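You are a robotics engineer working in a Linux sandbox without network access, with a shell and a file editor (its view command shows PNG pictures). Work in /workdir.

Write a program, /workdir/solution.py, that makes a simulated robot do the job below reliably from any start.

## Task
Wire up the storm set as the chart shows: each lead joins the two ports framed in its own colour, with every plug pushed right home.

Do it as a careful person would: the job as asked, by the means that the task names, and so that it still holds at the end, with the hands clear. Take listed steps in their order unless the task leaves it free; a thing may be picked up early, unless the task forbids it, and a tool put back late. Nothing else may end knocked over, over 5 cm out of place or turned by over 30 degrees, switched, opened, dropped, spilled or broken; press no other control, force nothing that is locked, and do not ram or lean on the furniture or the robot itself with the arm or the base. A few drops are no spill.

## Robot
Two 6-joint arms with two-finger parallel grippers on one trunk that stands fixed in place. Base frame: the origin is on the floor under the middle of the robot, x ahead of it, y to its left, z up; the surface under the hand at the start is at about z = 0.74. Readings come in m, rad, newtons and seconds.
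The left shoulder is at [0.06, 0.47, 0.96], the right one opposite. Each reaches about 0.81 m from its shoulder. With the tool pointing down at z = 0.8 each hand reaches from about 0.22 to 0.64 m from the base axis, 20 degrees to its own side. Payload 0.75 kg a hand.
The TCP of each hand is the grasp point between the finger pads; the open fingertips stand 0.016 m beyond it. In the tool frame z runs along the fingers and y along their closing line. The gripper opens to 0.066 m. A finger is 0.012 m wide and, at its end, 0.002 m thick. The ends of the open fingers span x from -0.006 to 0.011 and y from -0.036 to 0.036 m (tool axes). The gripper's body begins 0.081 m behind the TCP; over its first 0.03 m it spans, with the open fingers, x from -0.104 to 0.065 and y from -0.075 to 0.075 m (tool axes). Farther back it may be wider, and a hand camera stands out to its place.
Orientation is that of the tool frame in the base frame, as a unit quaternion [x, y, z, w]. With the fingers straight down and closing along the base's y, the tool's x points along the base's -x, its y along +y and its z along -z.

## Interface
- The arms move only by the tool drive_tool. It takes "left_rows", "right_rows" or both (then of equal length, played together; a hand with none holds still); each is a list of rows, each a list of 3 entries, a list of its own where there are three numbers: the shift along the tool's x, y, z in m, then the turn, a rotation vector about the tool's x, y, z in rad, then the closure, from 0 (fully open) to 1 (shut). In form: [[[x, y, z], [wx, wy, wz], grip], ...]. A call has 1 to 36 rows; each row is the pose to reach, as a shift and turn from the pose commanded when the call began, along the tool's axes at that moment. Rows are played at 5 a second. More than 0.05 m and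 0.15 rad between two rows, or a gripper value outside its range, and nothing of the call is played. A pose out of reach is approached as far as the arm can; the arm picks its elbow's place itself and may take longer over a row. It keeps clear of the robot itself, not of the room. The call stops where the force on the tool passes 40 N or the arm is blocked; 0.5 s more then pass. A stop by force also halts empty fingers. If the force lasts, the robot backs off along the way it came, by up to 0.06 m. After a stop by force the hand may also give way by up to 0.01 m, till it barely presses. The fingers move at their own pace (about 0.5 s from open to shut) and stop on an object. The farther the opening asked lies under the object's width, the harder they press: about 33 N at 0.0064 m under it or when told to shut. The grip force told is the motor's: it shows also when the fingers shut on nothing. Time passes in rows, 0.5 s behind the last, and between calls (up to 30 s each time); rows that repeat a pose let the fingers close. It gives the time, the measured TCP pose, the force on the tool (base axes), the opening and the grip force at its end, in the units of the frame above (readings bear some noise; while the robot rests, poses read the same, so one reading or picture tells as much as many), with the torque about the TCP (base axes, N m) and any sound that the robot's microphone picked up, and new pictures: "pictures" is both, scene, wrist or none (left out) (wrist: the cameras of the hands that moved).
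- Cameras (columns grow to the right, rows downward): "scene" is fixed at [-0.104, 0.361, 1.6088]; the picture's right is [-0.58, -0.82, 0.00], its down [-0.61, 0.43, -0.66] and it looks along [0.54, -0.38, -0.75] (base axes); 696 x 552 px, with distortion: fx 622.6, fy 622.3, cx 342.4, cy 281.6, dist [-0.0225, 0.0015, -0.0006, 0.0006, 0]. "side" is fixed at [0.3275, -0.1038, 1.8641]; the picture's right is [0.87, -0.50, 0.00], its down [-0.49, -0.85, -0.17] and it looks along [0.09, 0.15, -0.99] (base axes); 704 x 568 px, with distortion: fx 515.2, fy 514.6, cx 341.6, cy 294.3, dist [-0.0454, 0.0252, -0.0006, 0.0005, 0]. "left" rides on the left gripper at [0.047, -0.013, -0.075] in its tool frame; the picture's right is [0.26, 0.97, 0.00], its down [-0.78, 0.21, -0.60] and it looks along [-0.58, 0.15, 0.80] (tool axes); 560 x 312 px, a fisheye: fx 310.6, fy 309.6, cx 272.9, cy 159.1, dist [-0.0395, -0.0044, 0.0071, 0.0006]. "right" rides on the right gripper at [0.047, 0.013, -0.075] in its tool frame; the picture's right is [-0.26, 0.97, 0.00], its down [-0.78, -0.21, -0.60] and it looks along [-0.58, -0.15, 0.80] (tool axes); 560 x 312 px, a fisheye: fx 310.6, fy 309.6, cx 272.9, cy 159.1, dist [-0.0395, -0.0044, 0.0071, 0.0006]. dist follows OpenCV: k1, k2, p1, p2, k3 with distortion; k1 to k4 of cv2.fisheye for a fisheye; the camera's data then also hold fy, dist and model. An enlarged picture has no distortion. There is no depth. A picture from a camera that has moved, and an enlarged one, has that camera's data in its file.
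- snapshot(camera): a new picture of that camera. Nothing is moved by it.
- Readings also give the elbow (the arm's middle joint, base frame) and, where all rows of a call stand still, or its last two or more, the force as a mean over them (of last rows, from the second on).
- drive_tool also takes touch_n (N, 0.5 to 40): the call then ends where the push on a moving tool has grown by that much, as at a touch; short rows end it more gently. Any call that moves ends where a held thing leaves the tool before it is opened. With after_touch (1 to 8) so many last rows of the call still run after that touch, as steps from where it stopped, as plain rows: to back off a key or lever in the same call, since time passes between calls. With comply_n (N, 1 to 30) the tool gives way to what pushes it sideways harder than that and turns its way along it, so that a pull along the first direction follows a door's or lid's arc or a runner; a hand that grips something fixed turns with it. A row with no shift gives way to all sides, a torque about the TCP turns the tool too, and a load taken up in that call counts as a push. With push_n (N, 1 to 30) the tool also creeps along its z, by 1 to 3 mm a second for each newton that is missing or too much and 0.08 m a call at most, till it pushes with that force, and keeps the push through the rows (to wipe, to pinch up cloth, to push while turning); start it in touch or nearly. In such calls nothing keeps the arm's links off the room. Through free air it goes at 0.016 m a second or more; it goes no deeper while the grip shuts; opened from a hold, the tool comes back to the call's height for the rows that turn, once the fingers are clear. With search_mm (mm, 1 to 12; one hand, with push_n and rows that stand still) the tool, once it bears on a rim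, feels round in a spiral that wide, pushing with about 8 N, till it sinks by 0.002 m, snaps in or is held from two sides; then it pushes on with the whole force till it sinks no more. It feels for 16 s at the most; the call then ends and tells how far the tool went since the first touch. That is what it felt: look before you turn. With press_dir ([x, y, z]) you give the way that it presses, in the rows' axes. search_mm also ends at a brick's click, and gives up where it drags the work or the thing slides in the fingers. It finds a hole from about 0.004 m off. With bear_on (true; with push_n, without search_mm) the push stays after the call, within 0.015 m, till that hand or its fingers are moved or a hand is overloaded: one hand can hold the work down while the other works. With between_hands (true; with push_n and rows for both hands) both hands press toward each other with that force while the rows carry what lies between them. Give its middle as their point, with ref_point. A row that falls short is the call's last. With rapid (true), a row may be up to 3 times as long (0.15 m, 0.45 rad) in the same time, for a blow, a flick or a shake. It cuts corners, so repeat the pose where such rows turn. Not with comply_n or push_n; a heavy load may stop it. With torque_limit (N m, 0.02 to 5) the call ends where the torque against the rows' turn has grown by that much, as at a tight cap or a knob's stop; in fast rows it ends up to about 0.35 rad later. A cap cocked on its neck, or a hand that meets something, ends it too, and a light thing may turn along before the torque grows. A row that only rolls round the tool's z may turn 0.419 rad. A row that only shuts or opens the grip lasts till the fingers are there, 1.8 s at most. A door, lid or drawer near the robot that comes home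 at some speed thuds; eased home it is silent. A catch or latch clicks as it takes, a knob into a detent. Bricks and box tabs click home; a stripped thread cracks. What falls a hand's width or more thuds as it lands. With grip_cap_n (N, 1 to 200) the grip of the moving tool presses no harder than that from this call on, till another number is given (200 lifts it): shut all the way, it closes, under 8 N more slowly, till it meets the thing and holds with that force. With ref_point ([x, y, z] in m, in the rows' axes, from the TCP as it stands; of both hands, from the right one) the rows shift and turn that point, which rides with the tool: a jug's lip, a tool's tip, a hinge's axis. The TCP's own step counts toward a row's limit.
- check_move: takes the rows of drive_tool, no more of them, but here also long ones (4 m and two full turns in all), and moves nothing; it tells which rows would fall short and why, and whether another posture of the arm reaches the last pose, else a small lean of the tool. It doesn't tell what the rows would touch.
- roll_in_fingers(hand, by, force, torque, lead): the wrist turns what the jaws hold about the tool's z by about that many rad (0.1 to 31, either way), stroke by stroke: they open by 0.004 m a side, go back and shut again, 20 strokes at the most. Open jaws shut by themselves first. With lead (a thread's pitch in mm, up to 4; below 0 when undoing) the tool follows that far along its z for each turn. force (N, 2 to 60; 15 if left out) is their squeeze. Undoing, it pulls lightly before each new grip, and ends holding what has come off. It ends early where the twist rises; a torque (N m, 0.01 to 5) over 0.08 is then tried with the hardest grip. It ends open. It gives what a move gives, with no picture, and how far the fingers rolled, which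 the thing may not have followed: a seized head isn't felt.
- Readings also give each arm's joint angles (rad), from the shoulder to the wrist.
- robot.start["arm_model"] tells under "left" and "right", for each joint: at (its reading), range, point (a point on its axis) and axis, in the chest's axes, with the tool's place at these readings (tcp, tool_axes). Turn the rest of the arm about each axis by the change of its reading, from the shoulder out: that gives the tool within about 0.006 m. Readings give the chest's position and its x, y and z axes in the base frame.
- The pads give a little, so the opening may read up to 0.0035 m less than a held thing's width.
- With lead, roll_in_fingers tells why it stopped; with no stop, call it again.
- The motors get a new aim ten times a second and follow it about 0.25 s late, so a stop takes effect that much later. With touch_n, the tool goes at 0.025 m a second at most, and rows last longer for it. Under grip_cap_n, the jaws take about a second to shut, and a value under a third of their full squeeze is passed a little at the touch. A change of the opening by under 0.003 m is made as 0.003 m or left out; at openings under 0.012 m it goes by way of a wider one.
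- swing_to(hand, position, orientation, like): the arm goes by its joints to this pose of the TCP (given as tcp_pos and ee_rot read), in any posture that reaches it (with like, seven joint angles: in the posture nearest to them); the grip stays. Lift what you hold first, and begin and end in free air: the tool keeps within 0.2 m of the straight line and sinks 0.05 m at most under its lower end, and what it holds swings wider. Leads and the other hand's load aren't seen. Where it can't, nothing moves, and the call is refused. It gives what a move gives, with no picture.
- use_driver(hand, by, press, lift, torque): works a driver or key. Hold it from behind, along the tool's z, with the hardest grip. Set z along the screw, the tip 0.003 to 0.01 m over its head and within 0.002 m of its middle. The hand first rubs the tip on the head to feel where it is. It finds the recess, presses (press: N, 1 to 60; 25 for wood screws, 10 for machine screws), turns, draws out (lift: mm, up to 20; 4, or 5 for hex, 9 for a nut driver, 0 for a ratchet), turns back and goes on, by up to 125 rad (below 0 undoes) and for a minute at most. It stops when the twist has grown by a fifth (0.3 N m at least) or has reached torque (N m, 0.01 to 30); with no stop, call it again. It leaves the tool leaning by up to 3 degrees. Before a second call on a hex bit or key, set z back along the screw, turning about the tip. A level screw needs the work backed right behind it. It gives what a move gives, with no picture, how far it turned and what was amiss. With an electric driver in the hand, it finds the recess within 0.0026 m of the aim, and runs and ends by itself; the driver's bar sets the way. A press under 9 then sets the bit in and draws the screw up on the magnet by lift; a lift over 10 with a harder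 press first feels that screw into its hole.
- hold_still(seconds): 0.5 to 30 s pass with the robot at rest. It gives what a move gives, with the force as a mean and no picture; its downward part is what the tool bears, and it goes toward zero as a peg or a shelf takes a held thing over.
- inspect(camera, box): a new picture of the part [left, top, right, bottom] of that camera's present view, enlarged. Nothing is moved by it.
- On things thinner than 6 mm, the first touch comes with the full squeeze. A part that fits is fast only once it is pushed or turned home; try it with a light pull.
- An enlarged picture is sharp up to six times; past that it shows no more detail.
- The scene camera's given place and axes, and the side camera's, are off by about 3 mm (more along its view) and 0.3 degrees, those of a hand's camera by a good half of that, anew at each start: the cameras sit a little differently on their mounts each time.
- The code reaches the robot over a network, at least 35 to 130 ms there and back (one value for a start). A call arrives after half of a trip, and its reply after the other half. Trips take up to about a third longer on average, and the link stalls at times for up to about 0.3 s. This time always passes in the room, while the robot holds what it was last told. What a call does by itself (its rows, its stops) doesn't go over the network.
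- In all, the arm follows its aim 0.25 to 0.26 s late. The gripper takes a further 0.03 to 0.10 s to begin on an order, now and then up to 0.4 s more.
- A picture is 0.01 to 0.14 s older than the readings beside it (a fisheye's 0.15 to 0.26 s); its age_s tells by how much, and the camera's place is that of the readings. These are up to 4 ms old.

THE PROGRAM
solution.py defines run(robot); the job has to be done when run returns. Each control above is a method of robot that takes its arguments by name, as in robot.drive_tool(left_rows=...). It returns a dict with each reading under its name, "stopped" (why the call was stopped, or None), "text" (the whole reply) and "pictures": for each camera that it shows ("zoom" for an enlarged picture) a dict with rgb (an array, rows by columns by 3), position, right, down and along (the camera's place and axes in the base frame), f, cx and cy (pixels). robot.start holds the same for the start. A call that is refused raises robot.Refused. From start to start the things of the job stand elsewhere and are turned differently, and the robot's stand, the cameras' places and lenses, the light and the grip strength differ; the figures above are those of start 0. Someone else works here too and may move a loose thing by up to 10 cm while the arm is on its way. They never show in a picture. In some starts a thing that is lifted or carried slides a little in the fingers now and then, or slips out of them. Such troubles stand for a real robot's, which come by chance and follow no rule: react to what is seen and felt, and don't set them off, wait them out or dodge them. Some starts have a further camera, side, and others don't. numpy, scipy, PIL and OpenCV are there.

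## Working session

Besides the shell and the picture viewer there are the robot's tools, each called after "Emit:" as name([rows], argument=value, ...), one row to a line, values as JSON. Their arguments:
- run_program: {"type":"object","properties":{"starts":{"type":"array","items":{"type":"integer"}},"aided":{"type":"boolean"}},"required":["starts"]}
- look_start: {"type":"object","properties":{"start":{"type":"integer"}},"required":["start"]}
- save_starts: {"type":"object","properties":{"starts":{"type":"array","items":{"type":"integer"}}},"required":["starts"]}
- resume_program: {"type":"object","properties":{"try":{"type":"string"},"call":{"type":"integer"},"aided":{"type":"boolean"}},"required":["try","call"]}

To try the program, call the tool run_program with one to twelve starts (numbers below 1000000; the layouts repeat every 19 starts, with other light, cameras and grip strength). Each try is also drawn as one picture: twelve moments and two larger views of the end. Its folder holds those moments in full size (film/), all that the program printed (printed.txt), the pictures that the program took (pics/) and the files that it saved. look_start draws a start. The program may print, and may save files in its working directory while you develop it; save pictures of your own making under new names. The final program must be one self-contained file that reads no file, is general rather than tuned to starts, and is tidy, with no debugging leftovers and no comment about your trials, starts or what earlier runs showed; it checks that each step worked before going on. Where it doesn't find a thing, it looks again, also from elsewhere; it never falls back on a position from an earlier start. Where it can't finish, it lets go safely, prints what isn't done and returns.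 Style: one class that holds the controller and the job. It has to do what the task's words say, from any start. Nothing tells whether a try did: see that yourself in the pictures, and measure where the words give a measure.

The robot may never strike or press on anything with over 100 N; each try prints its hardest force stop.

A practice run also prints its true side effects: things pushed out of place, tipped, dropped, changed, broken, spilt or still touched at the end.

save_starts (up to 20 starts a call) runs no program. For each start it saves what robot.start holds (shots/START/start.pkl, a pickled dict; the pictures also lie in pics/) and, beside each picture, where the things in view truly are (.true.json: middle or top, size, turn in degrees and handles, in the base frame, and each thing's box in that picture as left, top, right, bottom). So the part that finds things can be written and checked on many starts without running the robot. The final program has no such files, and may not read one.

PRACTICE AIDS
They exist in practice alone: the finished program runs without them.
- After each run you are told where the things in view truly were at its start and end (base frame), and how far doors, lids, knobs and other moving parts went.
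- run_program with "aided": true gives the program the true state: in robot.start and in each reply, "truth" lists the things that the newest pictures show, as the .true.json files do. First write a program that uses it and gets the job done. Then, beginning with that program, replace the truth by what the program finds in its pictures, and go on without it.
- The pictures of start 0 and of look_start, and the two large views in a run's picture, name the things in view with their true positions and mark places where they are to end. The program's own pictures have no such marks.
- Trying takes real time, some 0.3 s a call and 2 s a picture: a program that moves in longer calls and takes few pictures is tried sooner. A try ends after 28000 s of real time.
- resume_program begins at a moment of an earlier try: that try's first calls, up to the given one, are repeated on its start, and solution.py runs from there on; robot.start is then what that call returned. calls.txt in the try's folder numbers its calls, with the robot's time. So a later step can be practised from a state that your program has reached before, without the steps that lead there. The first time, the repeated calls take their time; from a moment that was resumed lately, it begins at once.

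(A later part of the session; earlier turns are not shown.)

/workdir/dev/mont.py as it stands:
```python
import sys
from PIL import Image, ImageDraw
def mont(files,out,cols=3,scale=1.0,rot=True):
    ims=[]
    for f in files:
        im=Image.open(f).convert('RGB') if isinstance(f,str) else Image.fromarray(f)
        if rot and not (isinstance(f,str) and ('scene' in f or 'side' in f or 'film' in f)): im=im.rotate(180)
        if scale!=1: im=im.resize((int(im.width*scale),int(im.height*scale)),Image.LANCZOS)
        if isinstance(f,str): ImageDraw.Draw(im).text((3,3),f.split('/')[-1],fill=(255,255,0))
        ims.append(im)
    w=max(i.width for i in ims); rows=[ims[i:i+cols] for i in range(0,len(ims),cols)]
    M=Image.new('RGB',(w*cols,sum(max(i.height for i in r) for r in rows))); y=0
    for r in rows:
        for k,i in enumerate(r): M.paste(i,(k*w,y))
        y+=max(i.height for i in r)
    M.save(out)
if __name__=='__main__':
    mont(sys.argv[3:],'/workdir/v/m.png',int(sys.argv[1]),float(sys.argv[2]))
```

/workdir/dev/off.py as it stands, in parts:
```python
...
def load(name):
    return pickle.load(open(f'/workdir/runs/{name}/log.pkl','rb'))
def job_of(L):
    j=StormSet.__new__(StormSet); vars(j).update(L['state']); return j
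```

```bash
cd /workdir && cat src/e_survey.py dev/harness.py
```

```text
    # ------------------------------------------------------------ looking

    def place_camera(self, hand, q, errors):
        """Where a hand's camera is when its arm's joints read q."""
        p, R = forward(SIDES[hand], q + errors[:6])
        mount_p, mount_R = self.arms[hand].mount
        return moved(p + R @ mount_p, R @ mount_R, errors[6:])

    def look(self, hand, target=None, radius=None):
        """An enlarged picture from a hand's camera: of all between the fingers, or round a target."""
        arm = self.arms[hand]
        height, width = arm.lens["rgb"].shape[:2]
        centre, half = np.array([arm.lens["cx"], arm.lens["cy"]]), height // 2 - 2
        if target is not None:
            p, R = self.place_camera(hand, self.joints(hand) - arm.errors[:6], arm.errors)
            sight = (target - p) @ R
            aside = max(length(sight[:2]), 1e-9)
            centre = centre + arm.lens["f"] * np.arctan2(aside, sight[2]) * sight[:2] / aside
            half = int(np.clip(arm.lens["f"] * np.arctan2(radius, length(sight)), 40, half))
        left, top = np.clip(centre - half, 0, [width - 2 * half, height - 2 * half]).astype(int).tolist()
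        picture = self.robot.inspect(camera=hand, box=[left, top, left + 2 * half, top + 2 * half])["pictures"]["zoom"]
        p, R = camera_pose(picture)
        axes = R @ arm.mount[1].T
        view = Record(hand=hand, rgb=picture["rgb"], f=picture["f"], c=np.array([picture["cx"], picture["cy"]]),
                      q=inverse(arm.side, p - axes @ arm.mount[0], axes), opening=self.grip_width(hand))
        return self.placed(view)

    def placed(self, view):
        view.p, view.R = self.place_camera(view.hand, view.q, self.arms[view.hand].errors)
        return view

    def overhead(self, hand, y):
        """The pose from which a hand sees the table round y, from its front edge to the devices."""
        x = max(self.row.p[0] - 0.2, STAND_FRONT + 0.075)
        tilt = np.arctan2(self.row.p[0] - 0.06 - x, 0.27) - np.radians(36)
        return np.array([x, y - 0.035 * SIDES[hand], self.table + 0.2]), hand_axes(0, tilt)

    def parked(self, hand):
        return self.overhead(hand, 0.46 * SIDES[hand])

    def sweep(self, shift=0.0):
        """Pictures of the whole table."""
        views = []
        for left, right in ((0.07, -0.49), (0.21, -0.35), (0.35, -0.21), (0.49, -0.07)):
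            self.arms["left"].opening = self.arms["right"].opening = FULL_OPENING
            self.travel({"left": self.overhead("left", left + shift), "right": self.overhead("right", right - shift)})
            views += [self.look(hand) for hand in SIDES]
        return views

    # ------------------------------------------------------------ finding the ports

    def note_frames(self, view):
        for frame in find_frames(view):
            if self.row and abs(self.distance_to_row(frame.p)) > 0.06:
                continue
            port = next((port for port in self.ports
                         if port.colour == frame.colour and abs(port.p[1] - frame.p[1]) < 0.045), None)
            if port is None:
                port = Record(colour=frame.colour, p=frame.p, R=np.eye(3), kind=None, face=None, filled=False,
                              short=0.0, pushes=0)
                self.ports.append(port)
            self.sightings.append(Record(view=view, port=port, corners=frame.corners))

    def calibrate_mounts(self, views):
        """Find how each camera sits on its hand from the fingers, which stay dark in all its pictures."""
        for hand, arm in self.arms.items():
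            own = [view for view in views if view.hand == hand]
            brightest = np.max([colour_strength(view.rgb, "white") for view in own], axis=0)
            darkness = -blur(np.sqrt(np.minimum(brightest, np.median(brightest))), 0.8)
            fit = fit_outline(own[0], darkness, finger_outline(own[0], arm.mount), np.zeros(6), np.zeros(6),
                              [0.002] * 3 + [0.003] * 3, [20, 10, 4, 2])
            if fit and fit.share > 0.7:
                arm.mount_error = fit.x

    def calibrate(self):
        """Find the errors of the joints' readings and of the cameras' mounts together with the ports' places.

        All frames lie in one upright plane at one height, and must look so from every posture.
        """
        def unpack(x):
            axes = about_z(x[26])
            return {"left": x[:12], "right": x[12:24]}, Record(p=np.array([x[24], 0, x[25]]), R=axes), x[27:]

        def misses(x):
            errors, row, places = unpack(x)
            places = {id(port): place for port, place in zip(self.ports, places)}
            cameras, result = {}, [(x[:27] - expected) / spread]
            for seen in self.sightings:
                view = seen.view
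                if id(view) not in cameras:
                    p, R = self.place_camera(view.hand, view.q, errors[view.hand])
                    cameras[id(view)] = Record(p=p, R=R, f=view.f, c=view.c)
                corners = (FRAME_CORNERS + places[id(seen.port)] * Y) @ row.R.T + row.p
                miss = project(cameras[id(view)], corners) - seen.corners
                result += [miss.mean(0) / (0.0025 * view.f), (miss - miss.mean(0)).ravel() / (0.2 + 0.0002 * view.f)]
            return np.concatenate(result)

        expected = np.r_[np.zeros(6), self.arms["left"].mount_error, np.zeros(6), self.arms["right"].mount_error,
                         0, TABLE_HEIGHT + PORT_HEIGHT, 0]
        spread = np.r_[np.tile([0.02, 0.012, 0.012, 0.04, 0.04, 0.06] + [5e-5] * 3 + [0.002] * 3, 2), 100, 0.002, 0.01]
        start = np.r_[self.arms["left"].errors, self.arms["right"].errors, self.row.p[[0, 2]], 0,
                      [port.p[1] for port in self.ports]]
        fit = least_squares(misses, start, loss="soft_l1", x_scale=0.01, ftol=1e-6, max_nfev=100)
        errors, self.row, places = unpack(fit.x)
        self.table = self.row.p[2] - PORT_HEIGHT
        for hand, arm in self.arms.items():
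            arm.errors = errors[hand]
        for port, place in zip(self.ports, places):
            port.p, port.R = self.row.p + place * self.row.R[:, 1], self.row.R

    def find_row(self):
        """Look ahead from well back until some frames show where the devices stand."""
        for y, height, tilt in ((0.17, 0.17, 15), (0.3, 0.15, 25), (0.12, 0.2, 0), (0.24, 0.13, 32)):
            for hand, side in SIDES.items():
                self.swing(hand, np.array([0.28, y * side, TABLE_HEIGHT + height]), hand_axes(0, np.radians(tilt)))
            self.play({hand: [arm.command] for hand, arm in self.arms.items()})
            for hand in SIDES:
                self.note_frames(self.look(hand))
            if len(self.ports) >= 2:
                face = np.median([port.p[0] for port in self.ports])
                self.row = Record(p=np.array([face, 0, TABLE_HEIGHT + PORT_HEIGHT]), R=np.eye(3))
                return
        raise RuntimeError("no ports were found")

    def look_along_row(self, stations):
        """Look at the row from closer by; each station is a place along it and a heading."""
        for y, yaw in stations:
            self.travel({hand: (np.array([self.row.p[0] - 0.13, y * side, self.table + 0.12]),
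                                hand_axes(np.radians(yaw) * side, np.radians(15))) for hand, side in SIDES.items()})
            for hand in SIDES:
                self.note_frames(self.look(hand))
        self.calibrate()

    def study_ports(self):
        """Look at each port from where its plug will come, to learn its kind and how its face looks."""
        visits = {hand: [] for hand in SIDES}
        for port in sorted(self.ports, key=lambda port: -port.p[1]):
            if port.face is None:
                poses = [(hand, port.p - 0.075 * X + 0.025 * Z, hand_axes(0, np.radians(tilt), np.radians(roll)))
                         for tilt, roll in ((40, 0), (35, 20), (35, -20), (10, 0)) for hand in SIDES]
                hand, *pose = min(poses, key=lambda pose: round(self.strain(*pose), 1))
                visits[hand].append((port, pose))
        close_ups = []
        while any(visits.values()):
            now = {hand: queue.pop(0) for hand, queue in visits.items() if queue}
            self.travel({hand: now[hand][1] if hand in now else self.parked(hand) for hand in SIDES})
            for hand, (port, _) in now.items():
                close_ups.append((port, self.look(hand, port.p, 0.048)))
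                self.note_frames(close_ups[-1][1])
        self.calibrate()
        for port, view in close_ups:
            for frame in find_frames(self.placed(view)):
                if frame.colour == port.colour and length(frame.p - port.p) < 0.005:
                    port.kind, port.face = port_kind(view, frame), learn_face(view, frame)

    def missing_colours(self, ports):
        return [colour for colour in COLOURS if sum(port.colour == colour for port in ports) != 2]

    def find_ports(self):
        """Find all ports and calibrate the arms on them; returns pictures of the table taken on the way."""
        self.find_row()
        views = self.sweep()
        self.calibrate_mounts(views)
        for view in views:
            self.note_frames(view)
        self.look_along_row([(0.36, -40), (0.2, 45)])
        for stations in ([(0.14, -35), (0.26, 0), (0.42, 0)], [(0.2, -20), (0.34, 20)], []):
            self.study_ports()
            self.ports = [port for port in self.ports if port.face is not None]
            self.sightings = [seen for seen in self.sightings if seen.port.face is not None]
            if not stations or not self.missing_colours(self.ports):
                break
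            self.look_along_row(stations)
        return [self.placed(view) for view in views]

    # ------------------------------------------------------------ finding the plugs

    def start_map(self, views):
        x, y = np.meshgrid(np.arange(0.15, self.row.p[0] + 0.1, MAP_PITCH), np.arange(-0.7, 0.7, MAP_PITCH),
                           indexing="ij")
        self.grid = np.stack([x, y, 0 * x + self.table + BODY_HALF["round"][2]], -1)
        self.labels = np.full(x.shape, UNSEEN)
        for view in views:
            self.map_table(view)

    def map_table(self, view):
        """Bring the map and the list of loose plugs up to date; returns the plugs that the picture shows."""
        arm = self.arms[view.hand]
        labels = label_table(view, self.grid, finger_mask(view, moved(*arm.mount, arm.errors[6:])))
        labels[self.distance_to_devices(self.grid) < 0] = OTHER
        self.labels = np.where(labels == UNSEEN, self.labels, labels)
        for plug in self.plugs:
            plug.lost |= labels[map_cells(self.grid, plug.p)] == BARE
        shown = []
        for seen in find_plugs(view, self.grid, labels):
            if all(distance_to_segment(self.seated(port).p, view.p, seen.p) > 0.02
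                   for port in self.ports if port.filled and port.colour == seen.colour):
                shown.append(self.note_plug(seen, shown))
        return shown

    def note_plug(self, seen, taken=()):
        """Enter a sighting in the list of loose plugs. Of a lead's two ends, the flatter one is its flat plug."""
        kinds = sorted(port.kind for port in self.open_ports(seen.colour))
        ends = self.loose_ends(seen.colour)
        matches = [end for end in ends if not any(end is other for other in taken)
                   and (length(end.p - seen.p) < 0.12 or end.lost and len(ends) == len(kinds))]
        plug = min(matches, key=lambda end: length(end.p - seen.p), default=None)
        if plug is None:
            if len(ends) == len(kinds):
                return None
            plug = altered(seen, kind=kinds[0 if seen.flatness > 0 else -1], anchored=False, tries=0, failures=0)
            ends.append(plug)
            self.plugs.append(plug)
        plug.p, plug.R, plug.lost, plug.flatness = seen.p, seen.R, False, max(plug.flatness, seen.flatness)
        if len(ends) == 2:
            self.spans.setdefault(plug.colour, length(ends[0].p - ends[1].p))
            for end, kind in zip(sorted(ends, key=lambda end: -end.flatness), kinds):
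                end.kind = kind
        return plug

    def open_ports(self, colour):
        return [port for port in self.ports if port.colour == colour and not port.filled]

    def loose_ends(self, colour):
        return [plug for plug in self.plugs if plug.colour == colour]

    def located(self):
        return [plug for plug in self.plugs if not plug.lost]

    def go_over(self, place):
        """Bring the nearer hand to where it sees a place from above, unless it is about there; returns that hand."""
        hand = "left" if place[1] > 0 else "right"
        position, axes = self.overhead(hand, place[1])
        if not any(self.is_at(hand, position + aside * Y, axes) for aside in np.linspace(-0.04, 0.04, 17)):
            self.arms[hand].opening = FULL_OPENING
            self.bring(hand, position, axes)
        return hand


import pickle, time, traceback, copy, sys
np.set_printoptions(precision=4, suppress=True, linewidth=200)
class Tap:
    def __init__(s, robot): s._r=robot; s.start=robot.start; s.Refused=robot.Refused; s.log=[]; s.real=0; s.job=None
    def __getattr__(s, name):
        def call(**k):
            t=time.time(); o=getattr(s._r,name)(**k); s.real+=time.time()-t
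            s.log.append(dict(call=(name,k),**{a:b for a,b in o.items() if a!='pictures'}))
            if o.get('stopped'): note('      STOP',o['stopped'][:110])
            for l in o['text'].split('\n'):
                if 'out of reach' in l: note('      REACH',l[-120:])
            if o.get('heard') and o['heard']!='snap': note('      HEARD',o['heard'])
            return o
        return call
VIEWS=[]; NOTES=open('notes.txt','w'); TAP=[]; MAPS=[]
def note(*a): print('%3d'%len(TAP[0].log),*a,file=NOTES,flush=True)
mm=lambda v:'['+' '.join('%.1f'%(1e3*a) for a in np.atleast_1d(v))+']'
dg=lambda v:'['+' '.join('%.1f'%np.degrees(a) for a in np.atleast_1d(v))+']'
nm=lambda p:p.colour[0]+p.kind[0]
_fit=fit_plug
def fit_plug(view,plug,spread,span,trials=(),held=False):
    r=_fit(view,plug,spread,span,trials,held)
    if view.target:
        if not hasattr(view,'fit') or quality(r)>quality(view.fit['result']): view.fit=dict(plug=copy.copy(plug),spread=spread,span=span,trials=trials,held=held,result=r)
        view.fits=getattr(view,'fits',0)+1
    return r
def fitnote(view):
    plug,r=view.fit['plug'],view.fit['result']
    return 'n%d '%view.fits+('None' if r is None else mm(plug.R.T@(r.p-plug.p))+dg(turn_between(about_z(heading(plug.R)),r.R))+' q%.2f z%.1f'%(r.quality,r.p[2]*1e3))
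class Dev(StormSet):
    def look(s,*a,**k):
        v=StormSet.look(s,*a,**k); v.call=len(s.robot.log); v.truth=s.robot.log[-1].get('truth'); v.tag=traceback.extract_stack()[-2].name; v.target=a[1:]; v.tool=s.pose(v.hand); VIEWS.append(v); return v
    def start_map(s,views):
        note('row',s.row.p,'yaw %.2f'%np.degrees(s.row.R[1,0]),' '.join('%s%.0f'%(nm(p),p.p[1]*1e3) for p in sorted(s.ports,key=lambda p:-p.p[1])))
        for h,a in s.arms.items(): note('   ',h,dg(a.errors[:6]),mm(a.errors[6:9]))
        StormSet.start_map(s,views); note('plugs',len(s.plugs))
    def search(s): note('search lost',[nm(p) for p in s.plugs if p.lost]); return StormSet.search(s)
    def handle(s,plug,due):
        note('HANDLE',nm(plug),'' if plug is due else 'for '+nm(due),'t%.0f d%.0f y%.0f yaw%.0f port%.0f try%d f%d'%(s.reading['time_s'],s.distance_to_devices(plug.p)*1e3,plug.p[1]*1e3,np.degrees(heading(plug.R)),s.port_for(plug).p[1]*1e3,plug.tries,plug.failures),'CORD' if s.cord_beside(plug) else '','COVERED' if s.covered(plug) else '')
        MAPS.append(dict(call=len(s.robot.log),labels=s.labels.astype(np.int8),plugs=copy.deepcopy(s.plugs),filled=[p.filled for p in s.ports],plug=copy.copy(plug),due=copy.copy(due)))
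        return StormSet.handle(s,plug,due)
    def look_closely(s,hand,plug):
        try: return StormSet.look_closely(s,hand,plug)
        finally: note('    close',fitnote(VIEWS[-1]))
    def take(s,plug,g):
        note('  take %s t%.0f r%.0f b%d l%.0f c%.2f'%(g.hand,np.degrees(g.style[0]),np.degrees(g.roll),g.style[2],g.style[3]*1e3,getattr(g,'cost',0)),'NECK' if g.by_neck else '')
        StormSet.take(s,plug,g)
    def close_on(s,g):
        StormSet.close_on(s,g); note('    width',mm(s.grip_width(g.hand)),'F',s.reading[g.hand+'_contact_force'],'want grip',mm(g.grip.p))
    def lift(s,hand):
        r=StormSet.lift(s,hand); note('    lifted',mm(s.grip_width(hand)),'' if r or s.arms[hand].load.by_neck else 'ASKEW','ON EDGE' if s.arms[hand].load.on_edge else ''); return r
    def drag(s,plug,plan):
        g=plan.grasp; note('  DRAG %s t%.0f r%.0f'%(g.hand,np.degrees(g.style[0]),np.degrees(g.roll)),'at',mm(g.pose[0]-plug.p),'by',mm(plan.shift),'c%.2f'%plan.cost); StormSet.drag(s,plug,plan)
    def move(s,hand,p,R,**k):
        StormSet.move(s,hand,p,R,**k); s.miss=R.T@(s.pose(hand)[0]-p)
    def set_fingers(s,hand,o):
        if o==0: note('    at grasp, tool miss',mm(s.miss),'F',s.reading[hand+'_contact_force'])
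        StormSet.set_fingers(s,hand,o)
    def measure_grip(s,hand,view):
        StormSet.measure_grip(s,hand,view); g=s.arms[hand].load.grip; f=view.fit['result']
        note('    grip',f is not None,mm(g.p),'tilt %.1f yaw %.1f roll %.1f'%tuple(np.degrees([np.arctan2(g.R[2,0],-g.R[0,0]),g.R[1,0],g.R[1,2]])),'q%.2f'%f.quality if f else '','w',mm(s.grip_width(hand)))
    def sight(s,hand,port):
        r=StormSet.sight(s,hand,port); note('    port moved',mm(r.p-port.p),dg(turn_between(port.R,r.R)),'tip',mm(s.tip_in(hand,r))); return r
    def steer(s,hand,port,depth,roll,aside=np.zeros(3),**k):
        StormSet.steer(s,hand,port,depth,roll,aside,**k)
        note('      steer %.1f r%.0f'%(depth*1e3,np.degrees(roll)),'ff%.1f'%length(k['force']) if 'force' in k else '','tip',mm(s.tip_in(hand,port)),'F',s.reading[hand+'_contact_force'],s.reading.get('heard') or '')
    def push_home(s,*a):
        r=StormSet.push_home(s,*a)
        if not r: note('  NOSNAP')
        return r
    def push_again(s,port): note('AGAIN',nm(port),mm(port.short)); StormSet.push_again(s,port)
    def free_spot(s,*a):
        spot=StormSet.free_spot(s,*a); note('  lay at d%.0f y%.0f yaw%.0f c%.2f'%(s.distance_to_row(spot.p)*1e3,spot.p[1]*1e3,np.degrees(heading(spot.R)),spot.cost)); return spot
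    def check_ports(s): note('CHECK'); StormSet.check_ports(s)
    def check_port(s,hand,port):
        StormSet.check_port(s,hand,port); note('  short',nm(port),mm(port.short) if port.filled else 'GONE',fitnote(VIEWS[-1]))
    def attempt(s,action):
        def wrapped():
            try: return action()
            except (RuntimeError,s.robot.Refused) as e:
                note('SETBACK',str(e)[:120],[f.name for f in traceback.extract_tb(sys.exc_info()[2])][-6:]); raise
        return StormSet.attempt(s,wrapped)
def state(job): return {k:v for k,v in vars(job).items() if k!='robot'}
def dump(job,tap,t0):
    pickle.dump(dict(log=tap.log,views=VIEWS,state=state(job),start=tap.start,maps=MAPS),open('log.pkl','wb'))
    note('real %.0f robot-calls %.0f cpu %.0f calls %d pics %d time %.0f'%(time.time()-t0,tap.real,time.process_time(),len(tap.log),len(VIEWS),job.reading['time_s']))
def run(robot):
    t0=time.time(); tap=Tap(robot); TAP.append(tap); job=Dev(tap)
    try: job.wire_up()
    finally: dump(job,tap,t0)
```

```bash
cd /workdir && cat src/b_vision.py src/c_plugs.py
```

```text
# ---------------------------------------------------------------- pictures

def camera_pose(picture):
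    u, _, vt = np.linalg.svd(np.array([picture["right"], picture["down"], picture["along"]], float).T)
    return np.array(picture["position"], float), u @ vt


def project(view, points):
    local = (np.asarray(points) - view.p) @ view.R
    return view.f * local[..., :2] / np.maximum(local[..., 2:], 1e-4) + view.c


def rays(view, pixels):
    return np.c_[(pixels - view.c) / view.f, np.ones(len(pixels))] @ view.R.T


def pixels_per_metre(view, point):
    return view.f / ((point - view.p) @ view.R[:, 2])


def inside(view, pixels, border=3):
    return ((pixels > border) & (pixels < np.array(view.rgb.shape[1::-1]) - 1 - border)).all(-1)


def sample(image, pixels):
    return cv2.remap(image, pixels.astype(np.float32), None, cv2.INTER_LINEAR, borderMode=cv2.BORDER_REPLICATE)


def blur(image, sigma):
    return cv2.GaussianBlur(image, (0, 0), sigma)


def colour_strength(rgb, colour):
    r, g, b = np.moveaxis(rgb.astype(np.float32), -1, 0)
    if colour == "yellow":
        return np.minimum(r, g) - b
    if colour == "red":
        return r - np.maximum(g, b)
    if colour == "green":
        return g - np.maximum(r, 0.8 * b)
    if colour == "blue":
        return b - 0.7 * r - 0.3 * g
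    return np.minimum(np.minimum(r, g), b)


def colour_name(rgb):
    r, g, b = rgb
    if min(rgb) > 0.68 * max(rgb):
        return "white"
    if b >= max(r, g):
        return "blue"
    return "red" if g < 0.62 * r else "yellow" if g < 1.15 * r else "green"


# ---------------------------------------------------------------- fitting outlines to edges

def fall_across(image, outline, pixels, reach):
    """How much the image falls across an outline; `pixels` has a column for each trial place."""
    step = outline.normals[:, None] * reach
    fall = sample(image, pixels - step) - sample(image, pixels + step)
    return fall if outline.hue is None else (fall * outline.hue[:, None]).sum(-1)


def best_shift(image, outline, x, span, width, enough):
    """The shift in pixels that lays an outline best on the image's edges, and their mean contrast."""
    steps = np.linspace(-span, span, 2 * int(np.ceil(span / width)) + 1)
    shifts = np.stack(np.meshgrid(steps, steps), -1).reshape(-1, 2)
    fall = fall_across(image, outline, outline.pixels(x)[:, None] + shifts, width)
    contrast = np.tanh(fall / enough).mean(0)
    return shifts[contrast.argmax()], contrast.max()


def nearest_edges(image, outline, pixels, reach):
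    """Where the image falls most steeply across each point of an outline, and how steeply."""
    steps = np.arange(-reach - 0.5, reach + 0.51, 0.5)
    places = pixels[:, None] + outline.normals[:, None] * steps[:, None]
    along = outline.normals[:, None, ::-1] * [-1, 1]
    fall = sum(fall_across(image, outline, places + k * along, 0.75) for k in (-1, 0, 1)) / 3
    peak = fall.argmax(1)
    index, row = np.clip(peak, 1, len(steps) - 2), np.arange(len(pixels))
    before, at, after = (fall[row, index + k] for k in (-1, 0, 1))
    offset = steps[index] + 0.5 * np.clip(0.5 * (before - after) / np.minimum(before - 2 * at + after, -1e-6), -1, 1)
    return pixels + outline.normals * offset[:, None], at * (peak == index)


def fit_outline(view, image, make_outline, start, expected, spread, reaches):
    """Fit the parameters of an outline to the image's edges, given what is expected of them."""
    x, spread = np.array(start, float), np.array(spread, float)
    for reach in reaches:
        outline = make_outline(x)
        pixels = outline.pixels(x)
        edges, strength = nearest_edges(image, outline, pixels, max(reach, 2))
        strength = strength / outline.strength
        usable = inside(view, pixels) & (strength > max(0.3 * np.percentile(strength, 80), 1e-6))
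        if usable.sum() < 12:
            return None
        for _ in range(3):
            pixels = outline.pixels(x)
            miss = ((edges - pixels) * outline.normals).sum(1)
            slopes = np.array([((outline.pixels(x + 1e-3 * step) - pixels) * outline.normals).sum(1)
                               for step in np.diag(spread)]).T / 1e-3
            noise = max(0.2, 1.5 * np.median(abs(miss[usable])))
            weight = usable / (1 + (miss / noise / 2) ** 2) ** 2 / noise ** 2 * min(1, 100 / usable.sum())
            x = x + spread * np.linalg.solve(slopes.T @ (slopes * weight[:, None]) + np.eye(len(x)),
                                             slopes.T @ (weight * miss) - (x - expected) / spread)
    return Record(x=x, noise=noise, share=np.mean(usable & (abs(miss) < max(1.0, reaches[-1] / 2))))


def flat_outline(view, position, axes, points, normals, hue=None, strength=1.0):
    """The outline of marks on a device's face: x moves the face and, if given, widens the marks."""
    def pixels(x, shift=0.0):
        p, R = moved(position, axes, x)
        return project(view, (points + normals * sum(x[6:]) + shift) @ R.T + p)

    def make(x):
        along = pixels(x, 1e-4 * np.cross(normals, X)) - pixels(x)
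        across = along[:, ::-1] * [-1, 1] / length(along)[:, None]
        across *= np.sign(((pixels(x, 1e-4 * normals) - pixels(x)) * across).sum(1))[:, None]
        return Record(pixels=pixels, normals=across, hue=hue, strength=strength)
    return make


def finger_outline(view, mount):
    """The silhouette of the fingertips: x moves the camera on its mount."""
    def sides(x):
        p, R = moved(*mount, x)
        corners = project(Record(p=p, R=R, f=view.f, c=view.c), finger_edges(view.opening))
        return np.linspace(corners[:, :-1], corners[:, 1:], 20)[2:-2]

    def make(x):
        points = sides(x)
        normals = (points[-1] - points[0])[..., ::-1] * [1, -1]
        outward = ((points[0] - points.mean((0, 2))[:, None]) * normals).sum(-1)
        normals = np.broadcast_to(normals * (np.sign(outward) / length(normals))[..., None], points.shape)
        return Record(pixels=lambda x: sides(x).reshape(-1, 2), normals=normals.reshape(-1, 2), hue=None, strength=1.0)
    return make


def body_outline(view, kind, position, axes, held, count=120):
    """The silhouette of a plug's body, less what its boot and the fingers hide: x moves the body."""
    def make(x):
        p, R = moved(position, axes, x)
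        corners = project(view, BODY_POINTS[kind] @ R.T + p)
        hull = cv2.convexHull(corners.astype(np.float32), returnPoints=False)[:, 0]
        hull = np.r_[hull, hull[0]]
        sides = np.diff(corners[hull], axis=0)
        way = np.r_[0, np.cumsum(length(sides))]
        stations = (np.arange(count) + 0.5) / count * way[-1]
        points = np.array([np.interp(stations, way, column) for column in BODY_POINTS[kind][hull].T]).T
        normals = sides[np.searchsorted(way, stations) - 1][:, ::-1] * [1, -1]
        around = project(view, points @ R.T + p)
        normals *= (np.sign(((around - corners.mean(0)) * normals).sum(1)) / length(normals))[:, None]
        boot = project(view, p - np.outer([BODY_HALF[kind][0], BOOT_END + 0.004], R[:, 0]))
        free = distance_to_segment(around, *boot) > 0.0038 * pixels_per_metre(view, p)
        if held:
            towards = np.sign((view.p - p) @ R)
            free &= (points[:, 1] * towards[1] < BODY_HALF[kind][1] - 0.002) | (points[:, 0] * towards[0] > 0.009)

        def pixels(x):
            p, R = moved(position, axes, x)
            return project(view, points[free] @ R.T + p)
        return Record(pixels=pixels, normals=normals[free], hue=None, strength=1.0)
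    return make


# ---------------------------------------------------------------- ports

def frame_edges():
    points, normals = [], []
    for half, outward in ((FRAME_HALF, 1), (FRAME_HALF - FRAME_BAR, -1)):
        for side in np.array([[1, 0], [0, 1], [-1, 0], [0, -1]]):
            for along in np.linspace(-0.011, 0.011, 14):
                points.append(np.r_[0, side * half + side[::-1] * along])
                normals.append(np.r_[0, side * outward])
    return np.array(points), np.array(normals, float)


FRAME_POINTS, FRAME_NORMALS = frame_edges()
FRAME_CORNERS = np.array([[0, i * FRAME_HALF[0], j * FRAME_HALF[1]] for i in (-1, 1) for j in (-1, 1)])


def hollow_quads(image, levels):
    """The corners of four-sided rings that stand out at any of these levels."""
    quads = []
    for level in levels:
        contours, tree = cv2.findContours((image > level).astype(np.uint8), cv2.RETR_CCOMP, cv2.CHAIN_APPROX_NONE)
        for hole, (*_, parent) in zip(contours, tree[0] if contours else []):
            if parent < 0 or len(hole) < 40:
                continue
            ring = contours[parent]
            area = cv2.contourArea(ring)
            quad = cv2.approxPolyDP(ring, 0.04 * cv2.arcLength(ring, True), True)[:, 0]
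            if (len(quad) == 4 and 0.4 < cv2.contourArea(hole) / area < 0.85 and cv2.contourArea(quad) > 0.85 * area
                    and all(length(other - quad[0]).min() > 6 for other in quads)):
                quads.append(quad.astype(float))
    return quads


def find_frames(view):
    """The coloured frames of the ports in a picture, each with its pose."""
    frames = []
    for colour in COLOURS:
        image = blur(colour_strength(view.rgb, colour), 0.8)
        for quad in hollow_quads(image, range(40, 220, 22) if colour == "white" else (10, 16, 24, 35, 50, 70, 95)):
            sight = rays(view, quad)
            if (sight[:, 0] < 0.1).any():
                continue
            sight /= sight[:, :1]
            size = np.sqrt(cv2.contourArea(sight[:, 1:].astype(np.float32)))
            guess = view.p + sight.mean(0) * FRAME_HALF.sum() / size
            if abs(guess[2] - TABLE_HEIGHT - PORT_HEIGHT) > 0.06:
                continue
            scale = pixels_per_metre(view, guess)
            fit = fit_outline(view, image, flat_outline(view, guess, np.eye(3), FRAME_POINTS, FRAME_NORMALS),
                              np.zeros(7), np.zeros(7), [0.03] * 3 + [0.15] * 3 + [0.0005],
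                              scale * np.array([0.003, 0.002, 0.0012, 0.001, 0.0006]))
            if fit is None or fit.share < 0.8 or abs(fit.x[6]) > 0.0007 or length(fit.x[3:6]) > 0.3:
                continue
            p, R = moved(guess, np.eye(3), fit.x)
            bars = project(view, (FRAME_POINTS - FRAME_NORMALS * FRAME_BAR / 2) @ R.T + p)
            if (colour_name(np.median(sample(view.rgb, bars[None])[0], 0)) == colour
                    and all(length(p - other.p) > 0.02 for other in frames)):
                frames.append(Record(colour=colour, p=p, R=R, corners=project(view, FRAME_CORNERS @ R.T + p)))
    return frames


def port_kind(view, frame):
    """Whether the bright rim inside a frame is round or flat."""
    angles = np.linspace(0, 2 * np.pi, 40)
    rims = {"round": 0.0036 * np.c_[0 * angles, np.cos(angles), np.sin(angles)],
            "flat": np.array([[0, y, z] for y in (-0.0069, 0.0069) for z in np.linspace(-0.003, 0.003, 10)])}
    image = blur(colour_strength(view.rgb, "white"), 1.0)
    return max(rims, key=lambda kind: np.median(sample(image, project(view, rims[kind] @ frame.R.T + frame.p)[None])))


def learn_face(view, frame, pitch=0.0002):
    """The edges of all that is printed round a port: frame, rim and lettering."""
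    z, y = np.meshgrid(np.arange(-0.033, 0.034, pitch), np.arange(-0.03, 0.03, pitch), indexing="ij")
    pixels = project(view, np.stack([0 * y, y, z], -1) @ frame.R.T + frame.p)
    image = blur(sample(np.sqrt(view.rgb.astype(np.float32)), pixels), 1.0)
    along_y, along_z = cv2.Sobel(image, -1, 1, 0) / 8, cv2.Sobel(image, -1, 0, 1) / 8
    angle = 0.5 * np.arctan2(2 * (along_y * along_z).sum(-1), (along_y ** 2 - along_z ** 2).sum(-1))
    normal = np.stack([np.cos(angle), np.sin(angle)], -1)
    rise = along_y * normal[..., :1] + along_z * normal[..., 1:]
    strength = length(rise)
    grid = np.stack(np.indices(strength.shape)[::-1], -1)
    before, after = sample(strength, grid - normal), sample(strength, grid + normal)
    edge = ((strength > np.maximum(before, 0.35)) & (strength >= after) & inside(view, pixels, 10)
            & ((abs(y) < FRAME_HALF[0] + 0.0025) | (abs(z) > FRAME_HALF[1] + 0.003)))
    edge = tuple(index[::max(1, edge.sum() // 1200)] for index in np.nonzero(edge))
    shift = 0.5 * (before - after)[edge] / np.minimum((before - 2 * strength + after)[edge], -1e-6)
    normals = np.c_[0 * shift, normal[edge]]
    return Record(points=np.c_[0 * shift, y[edge], z[edge]] + normals * shift[:, None] * pitch, normals=normals,
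                  hue=-rise[edge] / strength[edge][:, None], strength=strength[edge])


def track_port(view, port):
    """A port as a picture shows it, from whatever of its surroundings is not hidden."""
    image = blur(np.sqrt(view.rgb.astype(np.float32)), 0.8)
    face, scale = port.face, pixels_per_metre(view, port.p)
    make = flat_outline(view, port.p, port.R, face.points, face.normals, face.hue, face.strength)
    shift, _ = best_shift(image, make(np.zeros(6)), np.zeros(6), 0.008 * scale, 0.0003 * scale, 1.5)
    start = np.r_[port.R.T @ view.R[:, :2] @ shift / scale, 0, 0, 0]
    fit = fit_outline(view, image, make, start, np.zeros(6), [0.001, 0.002, 0.002] + [0.004] * 3,
                      scale * np.array([0.0008, 0.0006, 0.0004]))
    p, R = moved(port.p, port.R, fit.x if fit and fit.share > 0.12 else np.zeros(6))
    return altered(port, p=p, R=R)


# ---------------------------------------------------------------- plugs

UNSEEN, BARE, OTHER = -1, len(COLOURS), len(COLOURS) + 1
MAP_PITCH = 0.0015


def finger_mask(view, mount):
    """The pixels that the fingers fill."""
    mask = np.zeros(view.rgb.shape[:2], np.uint8)
    for a, b, c, d in project(Record(p=mount[0], R=mount[1], f=view.f, c=view.c), finger_edges(view.opening)):
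        cv2.fillConvexPoly(mask, np.array([b + 12 * (a - b), b, c, c + 12 * (d - c)], np.int32), 1)
    return cv2.dilate(mask, np.ones((15, 15), np.uint8))


def label_table(view, grid, hidden):
    """What a picture shows at each point of a grid on the table: a lead's colour, bare table or other."""
    pixels = project(view, grid)
    seen = inside(view, pixels) & (sample(hidden, pixels) == 0)
    if seen.sum() < 1000:
        return np.full(seen.shape, UNSEEN)
    rgb = sample(view.rgb, pixels) + np.float32(1)
    greys = rgb[seen & (rgb.min(-1) > 0.7 * rgb.max(-1)) & (rgb.min(-1) > 60)]
    rgb /= np.median(greys, 0) if len(greys) else 150
    r, g, b = np.moveaxis(rgb, -1, 0)
    brightness, grey = rgb.mean(-1), rgb.min(-1) > 0.82 * rgb.max(-1)
    bare = seen & grey & (brightness > 0.6)
    for _ in range(2):
        weight = bare.astype(np.float32)
        around = blur(brightness * weight, 0.014 / MAP_PITCH) / (blur(weight, 0.014 / MAP_PITCH) + 1e-6)
        white = grey & (brightness > 1.1 * around) & (brightness > 0.85)
        bare &= ~white
    masks = {"yellow": (b < 0.62 * g) & (g > 0.72 * r) & (g < 1.1 * r), "red": np.maximum(g, b) < 0.58 * r,
             "white": white, "blue": (r < 0.68 * b) & (g < 0.9 * b), "green": (r < 0.72 * g) & (b < 0.85 * g)}
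    return np.select([~seen] + [masks[colour] for colour in COLOURS] + [bare], [UNSEEN, *range(BARE + 1)], OTHER)


def lead_mask(labels, colour):
    """The cells of a map that a lead fills, including those where another cord crosses it."""
    own = (labels == COLOURS.index(colour)).astype(np.uint8)
    narrow, wide = (cv2.morphologyEx(own, cv2.MORPH_CLOSE, np.ones((size, size))) for size in (3, 7))
    return np.where(labels == BARE, narrow, wide)


def map_cells(grid, points):
    cells = np.rint((points[..., :2] - grid[0, 0, :2]) / MAP_PITCH).astype(int)
    return tuple(np.moveaxis(np.clip(cells, 0, np.array(grid.shape[:2]) - 1), -1, 0))


@lru_cache
def patch(back, front, right, left):
    """Points all over a level rectangle."""
    return np.array([[x, y, 0] for x in np.arange(back, front, 0.003) for y in np.arange(right, left, 0.003)])


def fit_plug(view, plug, spread, span, trials=(), held=False):
    """A plug as a picture shows it, from the best of some trial moves and of shifts within `span`."""
    image, scale = blur(colour_strength(view.rgb, plug.colour), 0.8), pixels_per_metre(view, plug.p)
    make = body_outline(view, plug.kind, plug.p, plug.R, held)
    trials = [np.zeros(6), *np.array(trials, float)]
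    shifts, contrasts = zip(*[best_shift(image, make(x), x, span * scale, 0.001 * scale, 25) for x in trials])
    best = np.argmax(contrasts)
    start = trials[best] + np.r_[plug.R.T @ view.R[:, :2] @ shifts[best] / scale, 0, 0, 0]
    fit = fit_outline(view, image, make, start, np.zeros(6), spread, scale * np.geomspace(0.002, 0.0006, 5))
    if fit is None or fit.share < 0.5:
        return None
    p, R = moved(plug.p, plug.R, fit.x)
    return altered(plug, p=p, R=R, quality=fit.share - fit.noise / scale / 0.001)


def quality(fit):
    return fit.quality if fit else 0.0


def shows_colour(view, plug):
    """Whether a picture has a plug's colour on a good part of where its body would be."""
    pixels = sample(view.rgb, project(view, plug.p + patch(-0.012, 0.006, -0.004, 0.005) @ plug.R.T)[None])[0]
    return np.mean([colour_name(rgb) == plug.colour and max(rgb) > 60 for rgb in pixels.astype(float)]) > 0.4


def find_plugs(view, grid, labels):
    """The plugs that lie in a picture, given its map of the table. A plug points away from its cord."""
    fan = np.array([[[-way, (way - 0.014) * aside, 0] for aside in np.linspace(-0.9, 0.9, 21)]
                    for way in np.linspace(0.018, 0.042, 9)])
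    plugs = []
    for colour in COLOURS:
        mask = lead_mask(labels, colour)
        thick = cv2.distanceTransform(mask, cv2.DIST_L2, 5) * MAP_PITCH > 0.0055
        _, _, sizes, centres = cv2.connectedComponentsWithStats(thick.astype(np.uint8))
        for area, (column, row) in zip(sizes[1:, cv2.CC_STAT_AREA] * MAP_PITCH ** 2, centres[1:]):
            if not 10e-6 < area < 800e-6:
                continue
            fits = []
            for kind, axes in (("round", np.eye(3)), ("flat", np.eye(3)), ("flat", about_x(np.pi / 2))):
                upright = np.r_[0, 0, 0, axes[2]]
                spread = np.r_[abs(axes.T @ [0.004, 0.004, 0.0015]), 0.03, 0.03, 0.03] + 3 * upright
                guess = Record(colour=colour, kind=kind, p=grid[round(row), round(column)], R=axes)
                fits.append(fit_plug(view, guess, spread, 0.003, np.outer(np.linspace(-1.5, 1.5, 14), upright)))
            plug = max(fits, key=quality)
            if quality(plug) < 0.4:
                continue
            both_ways = [about_z(heading(plug.R) + half) for half in (0, np.pi)]
            cords = [mask[map_cells(grid, plug.p + fan @ R.T)].any(1).mean() for R in both_ways]
            if np.ptp(cords) > 0.2:
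                plugs.append(altered(plug, R=both_ways[np.argmax(cords)], flatness=quality(fits[1]) - quality(fits[0])))
    return sorted(plugs, key=quality, reverse=True)
```

```bash
cd /workdir && python3 dev/sum.py 014; cat dev/sum.py; ls runs/014_start16; cat dev/off.py; cat dev/show.py
```

```text
2:  wf> rr> rr+ gf+ wf+ bf+ wr+ br+ gr+ rr+ yr+ yr> yr> yr[320 DRAG] yr+ CHECK | real 2149 time 521
4:  yrN> yr+ yr+ rr+ bf/wf> wfN> wf[178 NOSNAP][187 NOSNAP]+ gf+ bf+ wr+ br+ gr+ rr+ CHECK | real 2204 time 501
6:  wf> wf[76 NOSNAP]+ yr> yr+ bfc> bfc> bf+ gf+ wr+ br+ gr+ yr/rrN> rr> rr/yr> yr+ rr+ rr+ CHECK | real 2365 time 562
8:  rr+ yr+ bf/wf> wfN> Syr wf+ bfc> bf+ gf+ wr+ br+ gr+ yr/rrCc[287 DRAG][293 pop] CHECK{309 rr GONE None} Srr yrCc> rr+ yr+ rrc> rr+ CHECK | real 2592 time 589
9:  wfN> wf> rr+ bf[111 NOSNAP]+ wf+ gf> gf+ wr+ br+ gr+ yr+ rr/yr> yrCc[301 DRAG] yr+ rr+ CHECK | real 2339 time 515
11:  wfN> bfN> bf+ rr> rr+ gfc> gfc> wf(172 [12.9] ASKEW ON EDGE)g> wf[196 NOSNAP][205 NOSNAP]+ gf+ wr+ br+ gr+ rr/yr> yr> yr+ yr+ rr+ CHECK | real 2387 time 590
12:  yrc> yr+ wf+ bf+ wr+ br+ yr+ rr+ gf+ gr+ rr+ CHECK | real 1897 time 405
14:  wfN> wf> wf+ yr+ rr+ bf> bfg> bf+ wr+ br> br+ gf+ gr+ Srr yr/rrCc> rr+ yr+ CHECK | real 2245 time 536
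15:  yr> yr+ yr/rr> rr+ wfg> wf+ bf+ gf+ wr+ gr+ br+ rr/yr> yr+ rr+ CHECK | real 2083 time 491
16:  yr+ rr> yr/rr> rr+ Srr yr[152 NOSNAP]{156 yr 2.8}[156 AGAIN][166 NOSNAP]{170 yr 2.6}[170 AGAIN][179 NOSNAP]{183 yr 2.6}[183 AGAIN][193 NOSNAP]{197 yr 2.6} rrN> rr+ bf/wf> wfN> wf> bf> wf> bf[324 STOP][324 stopped in row 5 (left hand): the held thing lef][329 REACH][329 a pose was out of reach] wf> gf+ wf[375 DRAG] wf(395 [20.4] ASKEW)g> wf>[423 an arm did not get where it was sent] wf+ bf> bf> wrc> wr+ bf[523 DRAG] bf+ br+ gr+ CHECK{623 yr 3.4} | real 3314 time 862
17:  yr+ Syr yr+ rr> rr+ Srr bf/wf> wfN> wf[205 NOSNAP]{209 wf 4.3}[209 AGAIN]+ bf+ gf+ rr+ wr/brCc[296 DRAG] wr/brCc[308 DRAG][313 the white cord is not between the fingers] br> br+ gr+ Swr wrCc[390 DRAG] wr+ CHECK | real 2389 time 610
18:  yr+ wf[82 NOSNAP]+ bf+ wr+ gf+ br+ yr+ rr+ gr+ rr+ CHECK | real 1751 time 393
import sys,glob,re
for d in sorted(glob.glob('/workdir/runs/%s_start*'%sys.argv[1]),key=lambda d:int(d.split('start')[1])):
    out=[]
    for l in open(d+'/notes.txt'):
        c,_,t=l.strip().partition(' '); t=t.strip(); w=t.split()
        if not w: continue
        if w[0]=='HANDLE': out.append(' '+w[1]+('/'+w[3] if w[2]=='for' else '')+('C' if 'COVERED' in w else '')+('c' if 'CORD' in w else ''))
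        elif w[0]=='lay': out.append('>')
        elif w[0]=='take' and 'NECK' in w: out.append('N')
        elif w[0]=='short':
            v=w[2].strip('[]')
            if v=='GONE' or abs(float(v))>1.9 or 'None' in w: out.append('{%s %s %s%s}'%(c,w[1],v,' None' if 'None' in w else ''))
            elif out and not out[-1].endswith(('CHECK','}')): out.append('+')
        elif w[0]=='CHECK': out.append(' CHECK')
        elif w[0]=='search': out.append(' S'+''.join(re.findall("'(..)'",t)))
        elif w[0]=='lifted' and len(w)>2: out.append('(%s %s)'%(c,' '.join(w[1:])))
        elif w[0]=='grip' and w[1]=='False': out.append('g')
        elif w[0] in('DRAG','NOSNAP','AGAIN','STOP','REACH'): out.append('[%s %s]'%(c,w[0]))
        elif w[0]=='HEARD': out.append('[%s %s]'%(c,w[1]))
        elif w[0]=='SETBACK': out.append('[%s %s]'%(c,t[8:].split("['")[0].strip()[:48]))
        elif w[0]=='real': out.append(' | real %s time %s'%(w[1],w[-1]))
    print(d.split('start')[1]+':',''.join(out))
calls.txt
film
film.png
log.pkl
notes.txt
pics
printed.txt
solution.py
import sys,time,pickle; sys.path.insert(0,'/workdir/dev')
import glob
SRC=''.join(open(f).read() for f in sorted(glob.glob('/workdir/src/*.py')))
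exec(SRC)
from mont import mont
np.set_printoptions(precision=4,suppress=True,linewidth=200)
def load(name):
    return pickle.load(open(f'/workdir/runs/{name}/log.pkl','rb'))
def job_of(L):
    j=StormSet.__new__(StormSet); vars(j).update(L['state']); return j
exec(open('/workdir/dev/off.py').read())
import sys
L=load(sys.argv[1]); calls=[int(a) for a in sys.argv[2].split(',')]
sc=float(sys.argv[3]) if len(sys.argv)>3 else 0.5
ims=[]
for v in L['views']:
    if v.call in calls:
        im=v.rgb.copy(); 
        f=getattr(v,'fit',None)
        if f and len(sys.argv)>4:
            for pl,c in ((f['plug'],(255,0,255)),(f['result'],(0,255,255))):
                if pl is None: continue
                px=project(v,BODY_POINTS[pl.kind]@pl.R.T+pl.p); cv2.polylines(im,[cv2.convexHull(px.astype(np.int32))],True,c,1)
        cv2.putText(im,'%d %s %s'%(v.call,v.tag,v.hand),(5,25),0,0.8,(255,255,0),2); ims.append(im); print(v.call,v.tag,im.shape)
mont(ims,'/workdir/v/show.png',min(len(ims),4 if len(ims)>6 else 3),sc)
```

```bash
cd /workdir && cat > dev/fin.py <<'EOF'
import pickle,sys,glob,numpy as np
exec(open('/workdir/dev/off.py').read())
for run in sorted(glob.glob('runs/%s_start*'%sys.argv[1])):
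    L=load(run.split('/')[-1])
    last={}
    for e in L['log']:
        for t in e.get('truth') or []: last[t['name']]=t
    if len(sys.argv)>2: print(last); break
    print(run, len(last))
EOF
python3 dev/fin.py 014 x | head -c 5000
```

```text
{'yellow lead': {'name': 'yellow lead', 'centre': [0.383, 0.302, 0.77], 'corners': [[0.438, 0.252, 0.78], [0.439, 0.365, 0.78], [0.36, 0.327, 0.765], [0.354, 0.261, 0.764]], 'top_z': 0.78}, 'yellow round plug': {'name': 'yellow round plug', 'centre': [0.46, 0.252, 0.78], 'size': [0.014, 0.014, 0.048], 'yaw': -90.0, 'tilt': 89, 'foot_top_z': [0.771, 0.789]}, 'red lead': {'name': 'red lead', 'centre': [0.381, 0.143, 0.767], 'corners': [[0.439, 0.105, 0.78], [0.439, 0.198, 0.78], [0.344, 0.155, 0.758], [0.344, 0.114, 0.757]], 'top_z': 0.78}, 'red round plug': {'name': 'red round plug', 'centre': [0.461, 0.105, 0.78], 'size': [0.014, 0.014, 0.048], 'yaw': -90.0, 'tilt': 90, 'foot_top_z': [0.773, 0.787]}, 'white lead': {'name': 'white lead', 'centre': [0.384, -0.052, 0.766], 'corners': [[0.439, -0.161, 0.781], [0.439, 0.045, 0.78], [0.37, 0.023, 0.766], [0.408, -0.155, 0.78]], 'top_z': 0.783}, 'white flat plug': {'name': 'white flat plug', 'centre': [0.46, 0.045, 0.78], 'size': [0.018, 0.014, 0.047], 'yaw': 91.0, 'tilt': 90, 'foot_top_z': [0.773, 0.787]}, 'white round plug': {'name': 'white round plug', 'centre': [0.46, -0.16, 0.78], 'size': [0.014, 0.014, 0.048], 'yaw': 91.0, 'tilt': 89, 'foot_top_z': [0.773, 0.788]}, 'blue lead': {'name': 'blue lead', 'centre': [0.387, -0.138, 0.766], 'corners': [[0.439, -0.265, 0.781], [0.439, -0.006, 0.78], [0.409, -0.013, 0.773], [0.392, -0.246, 0.77]], 'top_z': 0.781}, 'blue flat plug': {'name': 'blue flat plug', 'centre': [0.46, -0.006, 0.78], 'size': [0.018, 0.014, 0.047], 'yaw': -89.0, 'tilt':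 90, 'foot_top_z': [0.773, 0.787]}, 'blue round plug': {'name': 'blue round plug', 'centre': [0.461, -0.265, 0.78], 'size': [0.014, 0.014, 0.048], 'yaw': -90.0, 'tilt': 89, 'foot_top_z': [0.771, 0.789]}, 'green lead': {'name': 'green lead', 'centre': [0.398, -0.214, 0.773], 'corners': [[0.439, -0.375, 0.78], [0.439, -0.056, 0.78], [0.413, -0.063, 0.776], [0.417, -0.368, 0.776]], 'top_z': 0.78}, 'green flat plug': {'name': 'green flat plug', 'centre': [0.46, -0.056, 0.78], 'size': [0.018, 0.014, 0.047], 'yaw': -89.0, 'tilt': 90, 'foot_top_z': [0.773, 0.787]}, 'green round plug': {'name': 'green round plug', 'centre': [0.461, -0.375, 0.78], 'size': [0.014, 0.014, 0.048], 'yaw': -90.0, 'tilt': 90, 'foot_top_z': [0.771, 0.789]}, 'wiring chart': {'name': 'wiring chart', 'centre': [0.709, -0.072, 0.928], 'size': [0.42, 0.13, 0.375], 'yaw': -106.0, 'tilt': 0, 'foot_top_z': [0.74, 1.115]}}
```

```bash
cd /workdir && cat > dev/fin.py <<'EOF'
import pickle,sys,glob,numpy as np
exec(open('/workdir/dev/off.py').read())
for run in sorted(glob.glob('runs/%s_start*'%sys.argv[1])):
    L=load(run.split('/')[-1]); j=job_of(L)
    hist={}
    for i,e in enumerate(L['log']):
        for t in e.get('truth') or []:
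            if 'plug' in t['name'] and abs(t['centre'][2]-0.78)<0.004:
                port=min((p for p in j.ports if p.colour==t['name'].split()[0]),key=lambda p:abs(p.p[1]-t['centre'][1]))
                if abs(port.p[1]-t['centre'][1])<0.012: hist.setdefault(id(port),[]).append((i+1,t))
    out=[]
    for port in sorted(j.ports,key=lambda p:-p.p[1]):
        h=hist.get(id(port),[])
        if not h: out.append('--'); continue
        t=h[-1][1]
        out.append('%s%s %.0f/%d/%d(%.1f)'%(port.colour[0],port.kind[0],t['centre'][0]*1e3%50,abs(t['yaw'])-90,t['tilt']-90,port.short*1e3))
    print(run.split('start')[1],' '.join(out))
EOF
python3 dev/fin.py 014
```

```text
11 yr 11/0/0(0.9) yr 10/0/-1(0.4) rr 11/0/0(0.5) rr 11/0/0(0.6) wf 10/1/0(0.6) bf 10/-1/0(0.5) gf 10/-1/0(0.6) wr 10/1/-1(0.2) br 11/0/-1(0.8) gr 11/0/0(0.4)
12 yr 10/0/0(0.6) yr 11/0/-1(0.2) rr 10/0/0(0.6) rr 11/0/0(0.6) wf 10/0/1(0.8) bf 10/0/1(1.0) gf 10/0/0(0.9) wr 11/0/0(0.1) br 10/-1/-1(0.7) gr 10/0/-2(0.2)
14 yr 11/0/0(0.9) yr 11/0/0(0.2) rr 11/0/0(0.5) rr 11/0/0(0.4) wf 10/0/0(0.3) bf 10/-1/1(0.2) gf 11/0/0(0.4) wr 11/0/0(0.3) br 10/-1/-1(0.2) gr 11/0/-1(0.4)
15 yr 11/0/0(0.8) yr 11/0/1(0.3) rr 11/0/0(0.5) rr 11/0/1(0.4) wf 10/0/1(0.2) bf 10/-1/0(0.6) gf 10/-1/0(0.8) wr 11/0/0(0.2) br 11/-1/-1(0.2) gr 11/0/-1(0.4)
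16 yr 11/0/0(0.5) yr 8/-2/3(3.4) rr 9/1/-1(0.8) rr 11/0/1(0.0) wf 10/-1/1(0.8) bf 10/0/0(0.2) gf 10/-3/1(1.1) wr 11/0/1(0.2) br 9/-1/-1(0.6) gr 11/0/0(0.4)
17 yr 11/0/0(1.2) yr 10/0/0(0.3) rr 10/0/-1(0.2) rr 10/0/0(0.2) wf 10/0/0(0.5) bf 11/0/0(0.6) gf 10/-1/0(0.7) wr 10/-1/-2(0.2) br 11/0/-1(0.7) gr 10/0/-1(0.2)
18 yr 11/0/0(0.6) yr 11/0/0(0.2) rr 11/0/0(0.4) rr 10/2/0(0.9) wf 10/0/0(1.3) bf 10/-1/1(0.6) gf 10/-2/0(1.0) wr 11/0/-1(0.2) br 10/-1/-1(0.2) gr 11/0/-1(0.5)
2 yr 11/0/0(0.6) yr 11/0/0(0.3) rr 10/0/2(1.1) rr 9/0/1(0.6) wf 10/-1/1(0.4) bf 10/-1/0(0.7) gf 10/-1/0(0.6) wr 11/-1/0(0.2) br 11/0/-1(0.9) gr 10/0/-1(0.7)
4 yr 11/-1/0(0.6) yr 11/0/0(0.3) rr 11/0/0(0.1) rr 11/0/0(0.6) wf 10/0/1(0.5) bf 10/0/0(1.8) gf 10/-2/0(0.9) wr 10/-1/0(0.2) br 11/0/0(0.5) gr 11/0/0(0.9)
6 yr 11/-1/0(0.8) yr 11/0/0(0.4) rr 10/0/0(0.4) rr 11/0/0(0.5) wf 9/-5/1(1.7) bf 9/-3/0(0.6) gf 9/-2/0(1.0) wr 11/0/-1(0.0) br 10/0/-1(0.5) gr 11/0/-1(0.6)
8 yr 11/0/0(0.6) yr 11/0/0(0.2) rr 11/0/-1(0.2) rr 11/1/0(0.5) wf 10/0/0(0.9) bf 10/-1/0(0.5) gf 10/0/0(0.4) wr 11/0/-1(0.2) br 10/0/-1(0.5) gr 11/0/-1(0.1)
9 yr 11/0/1(0.6) yr 11/0/0(0.4) rr 11/0/-1(0.6) rr 11/0/0(0.5) wf 10/-1/1(0.1) bf 10/-1/0(0.8) gf 10/0/0(0.7) wr 11/0/0(0.2) br 10/0/-1(0.1) gr 11/0/-1(0.6)
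```

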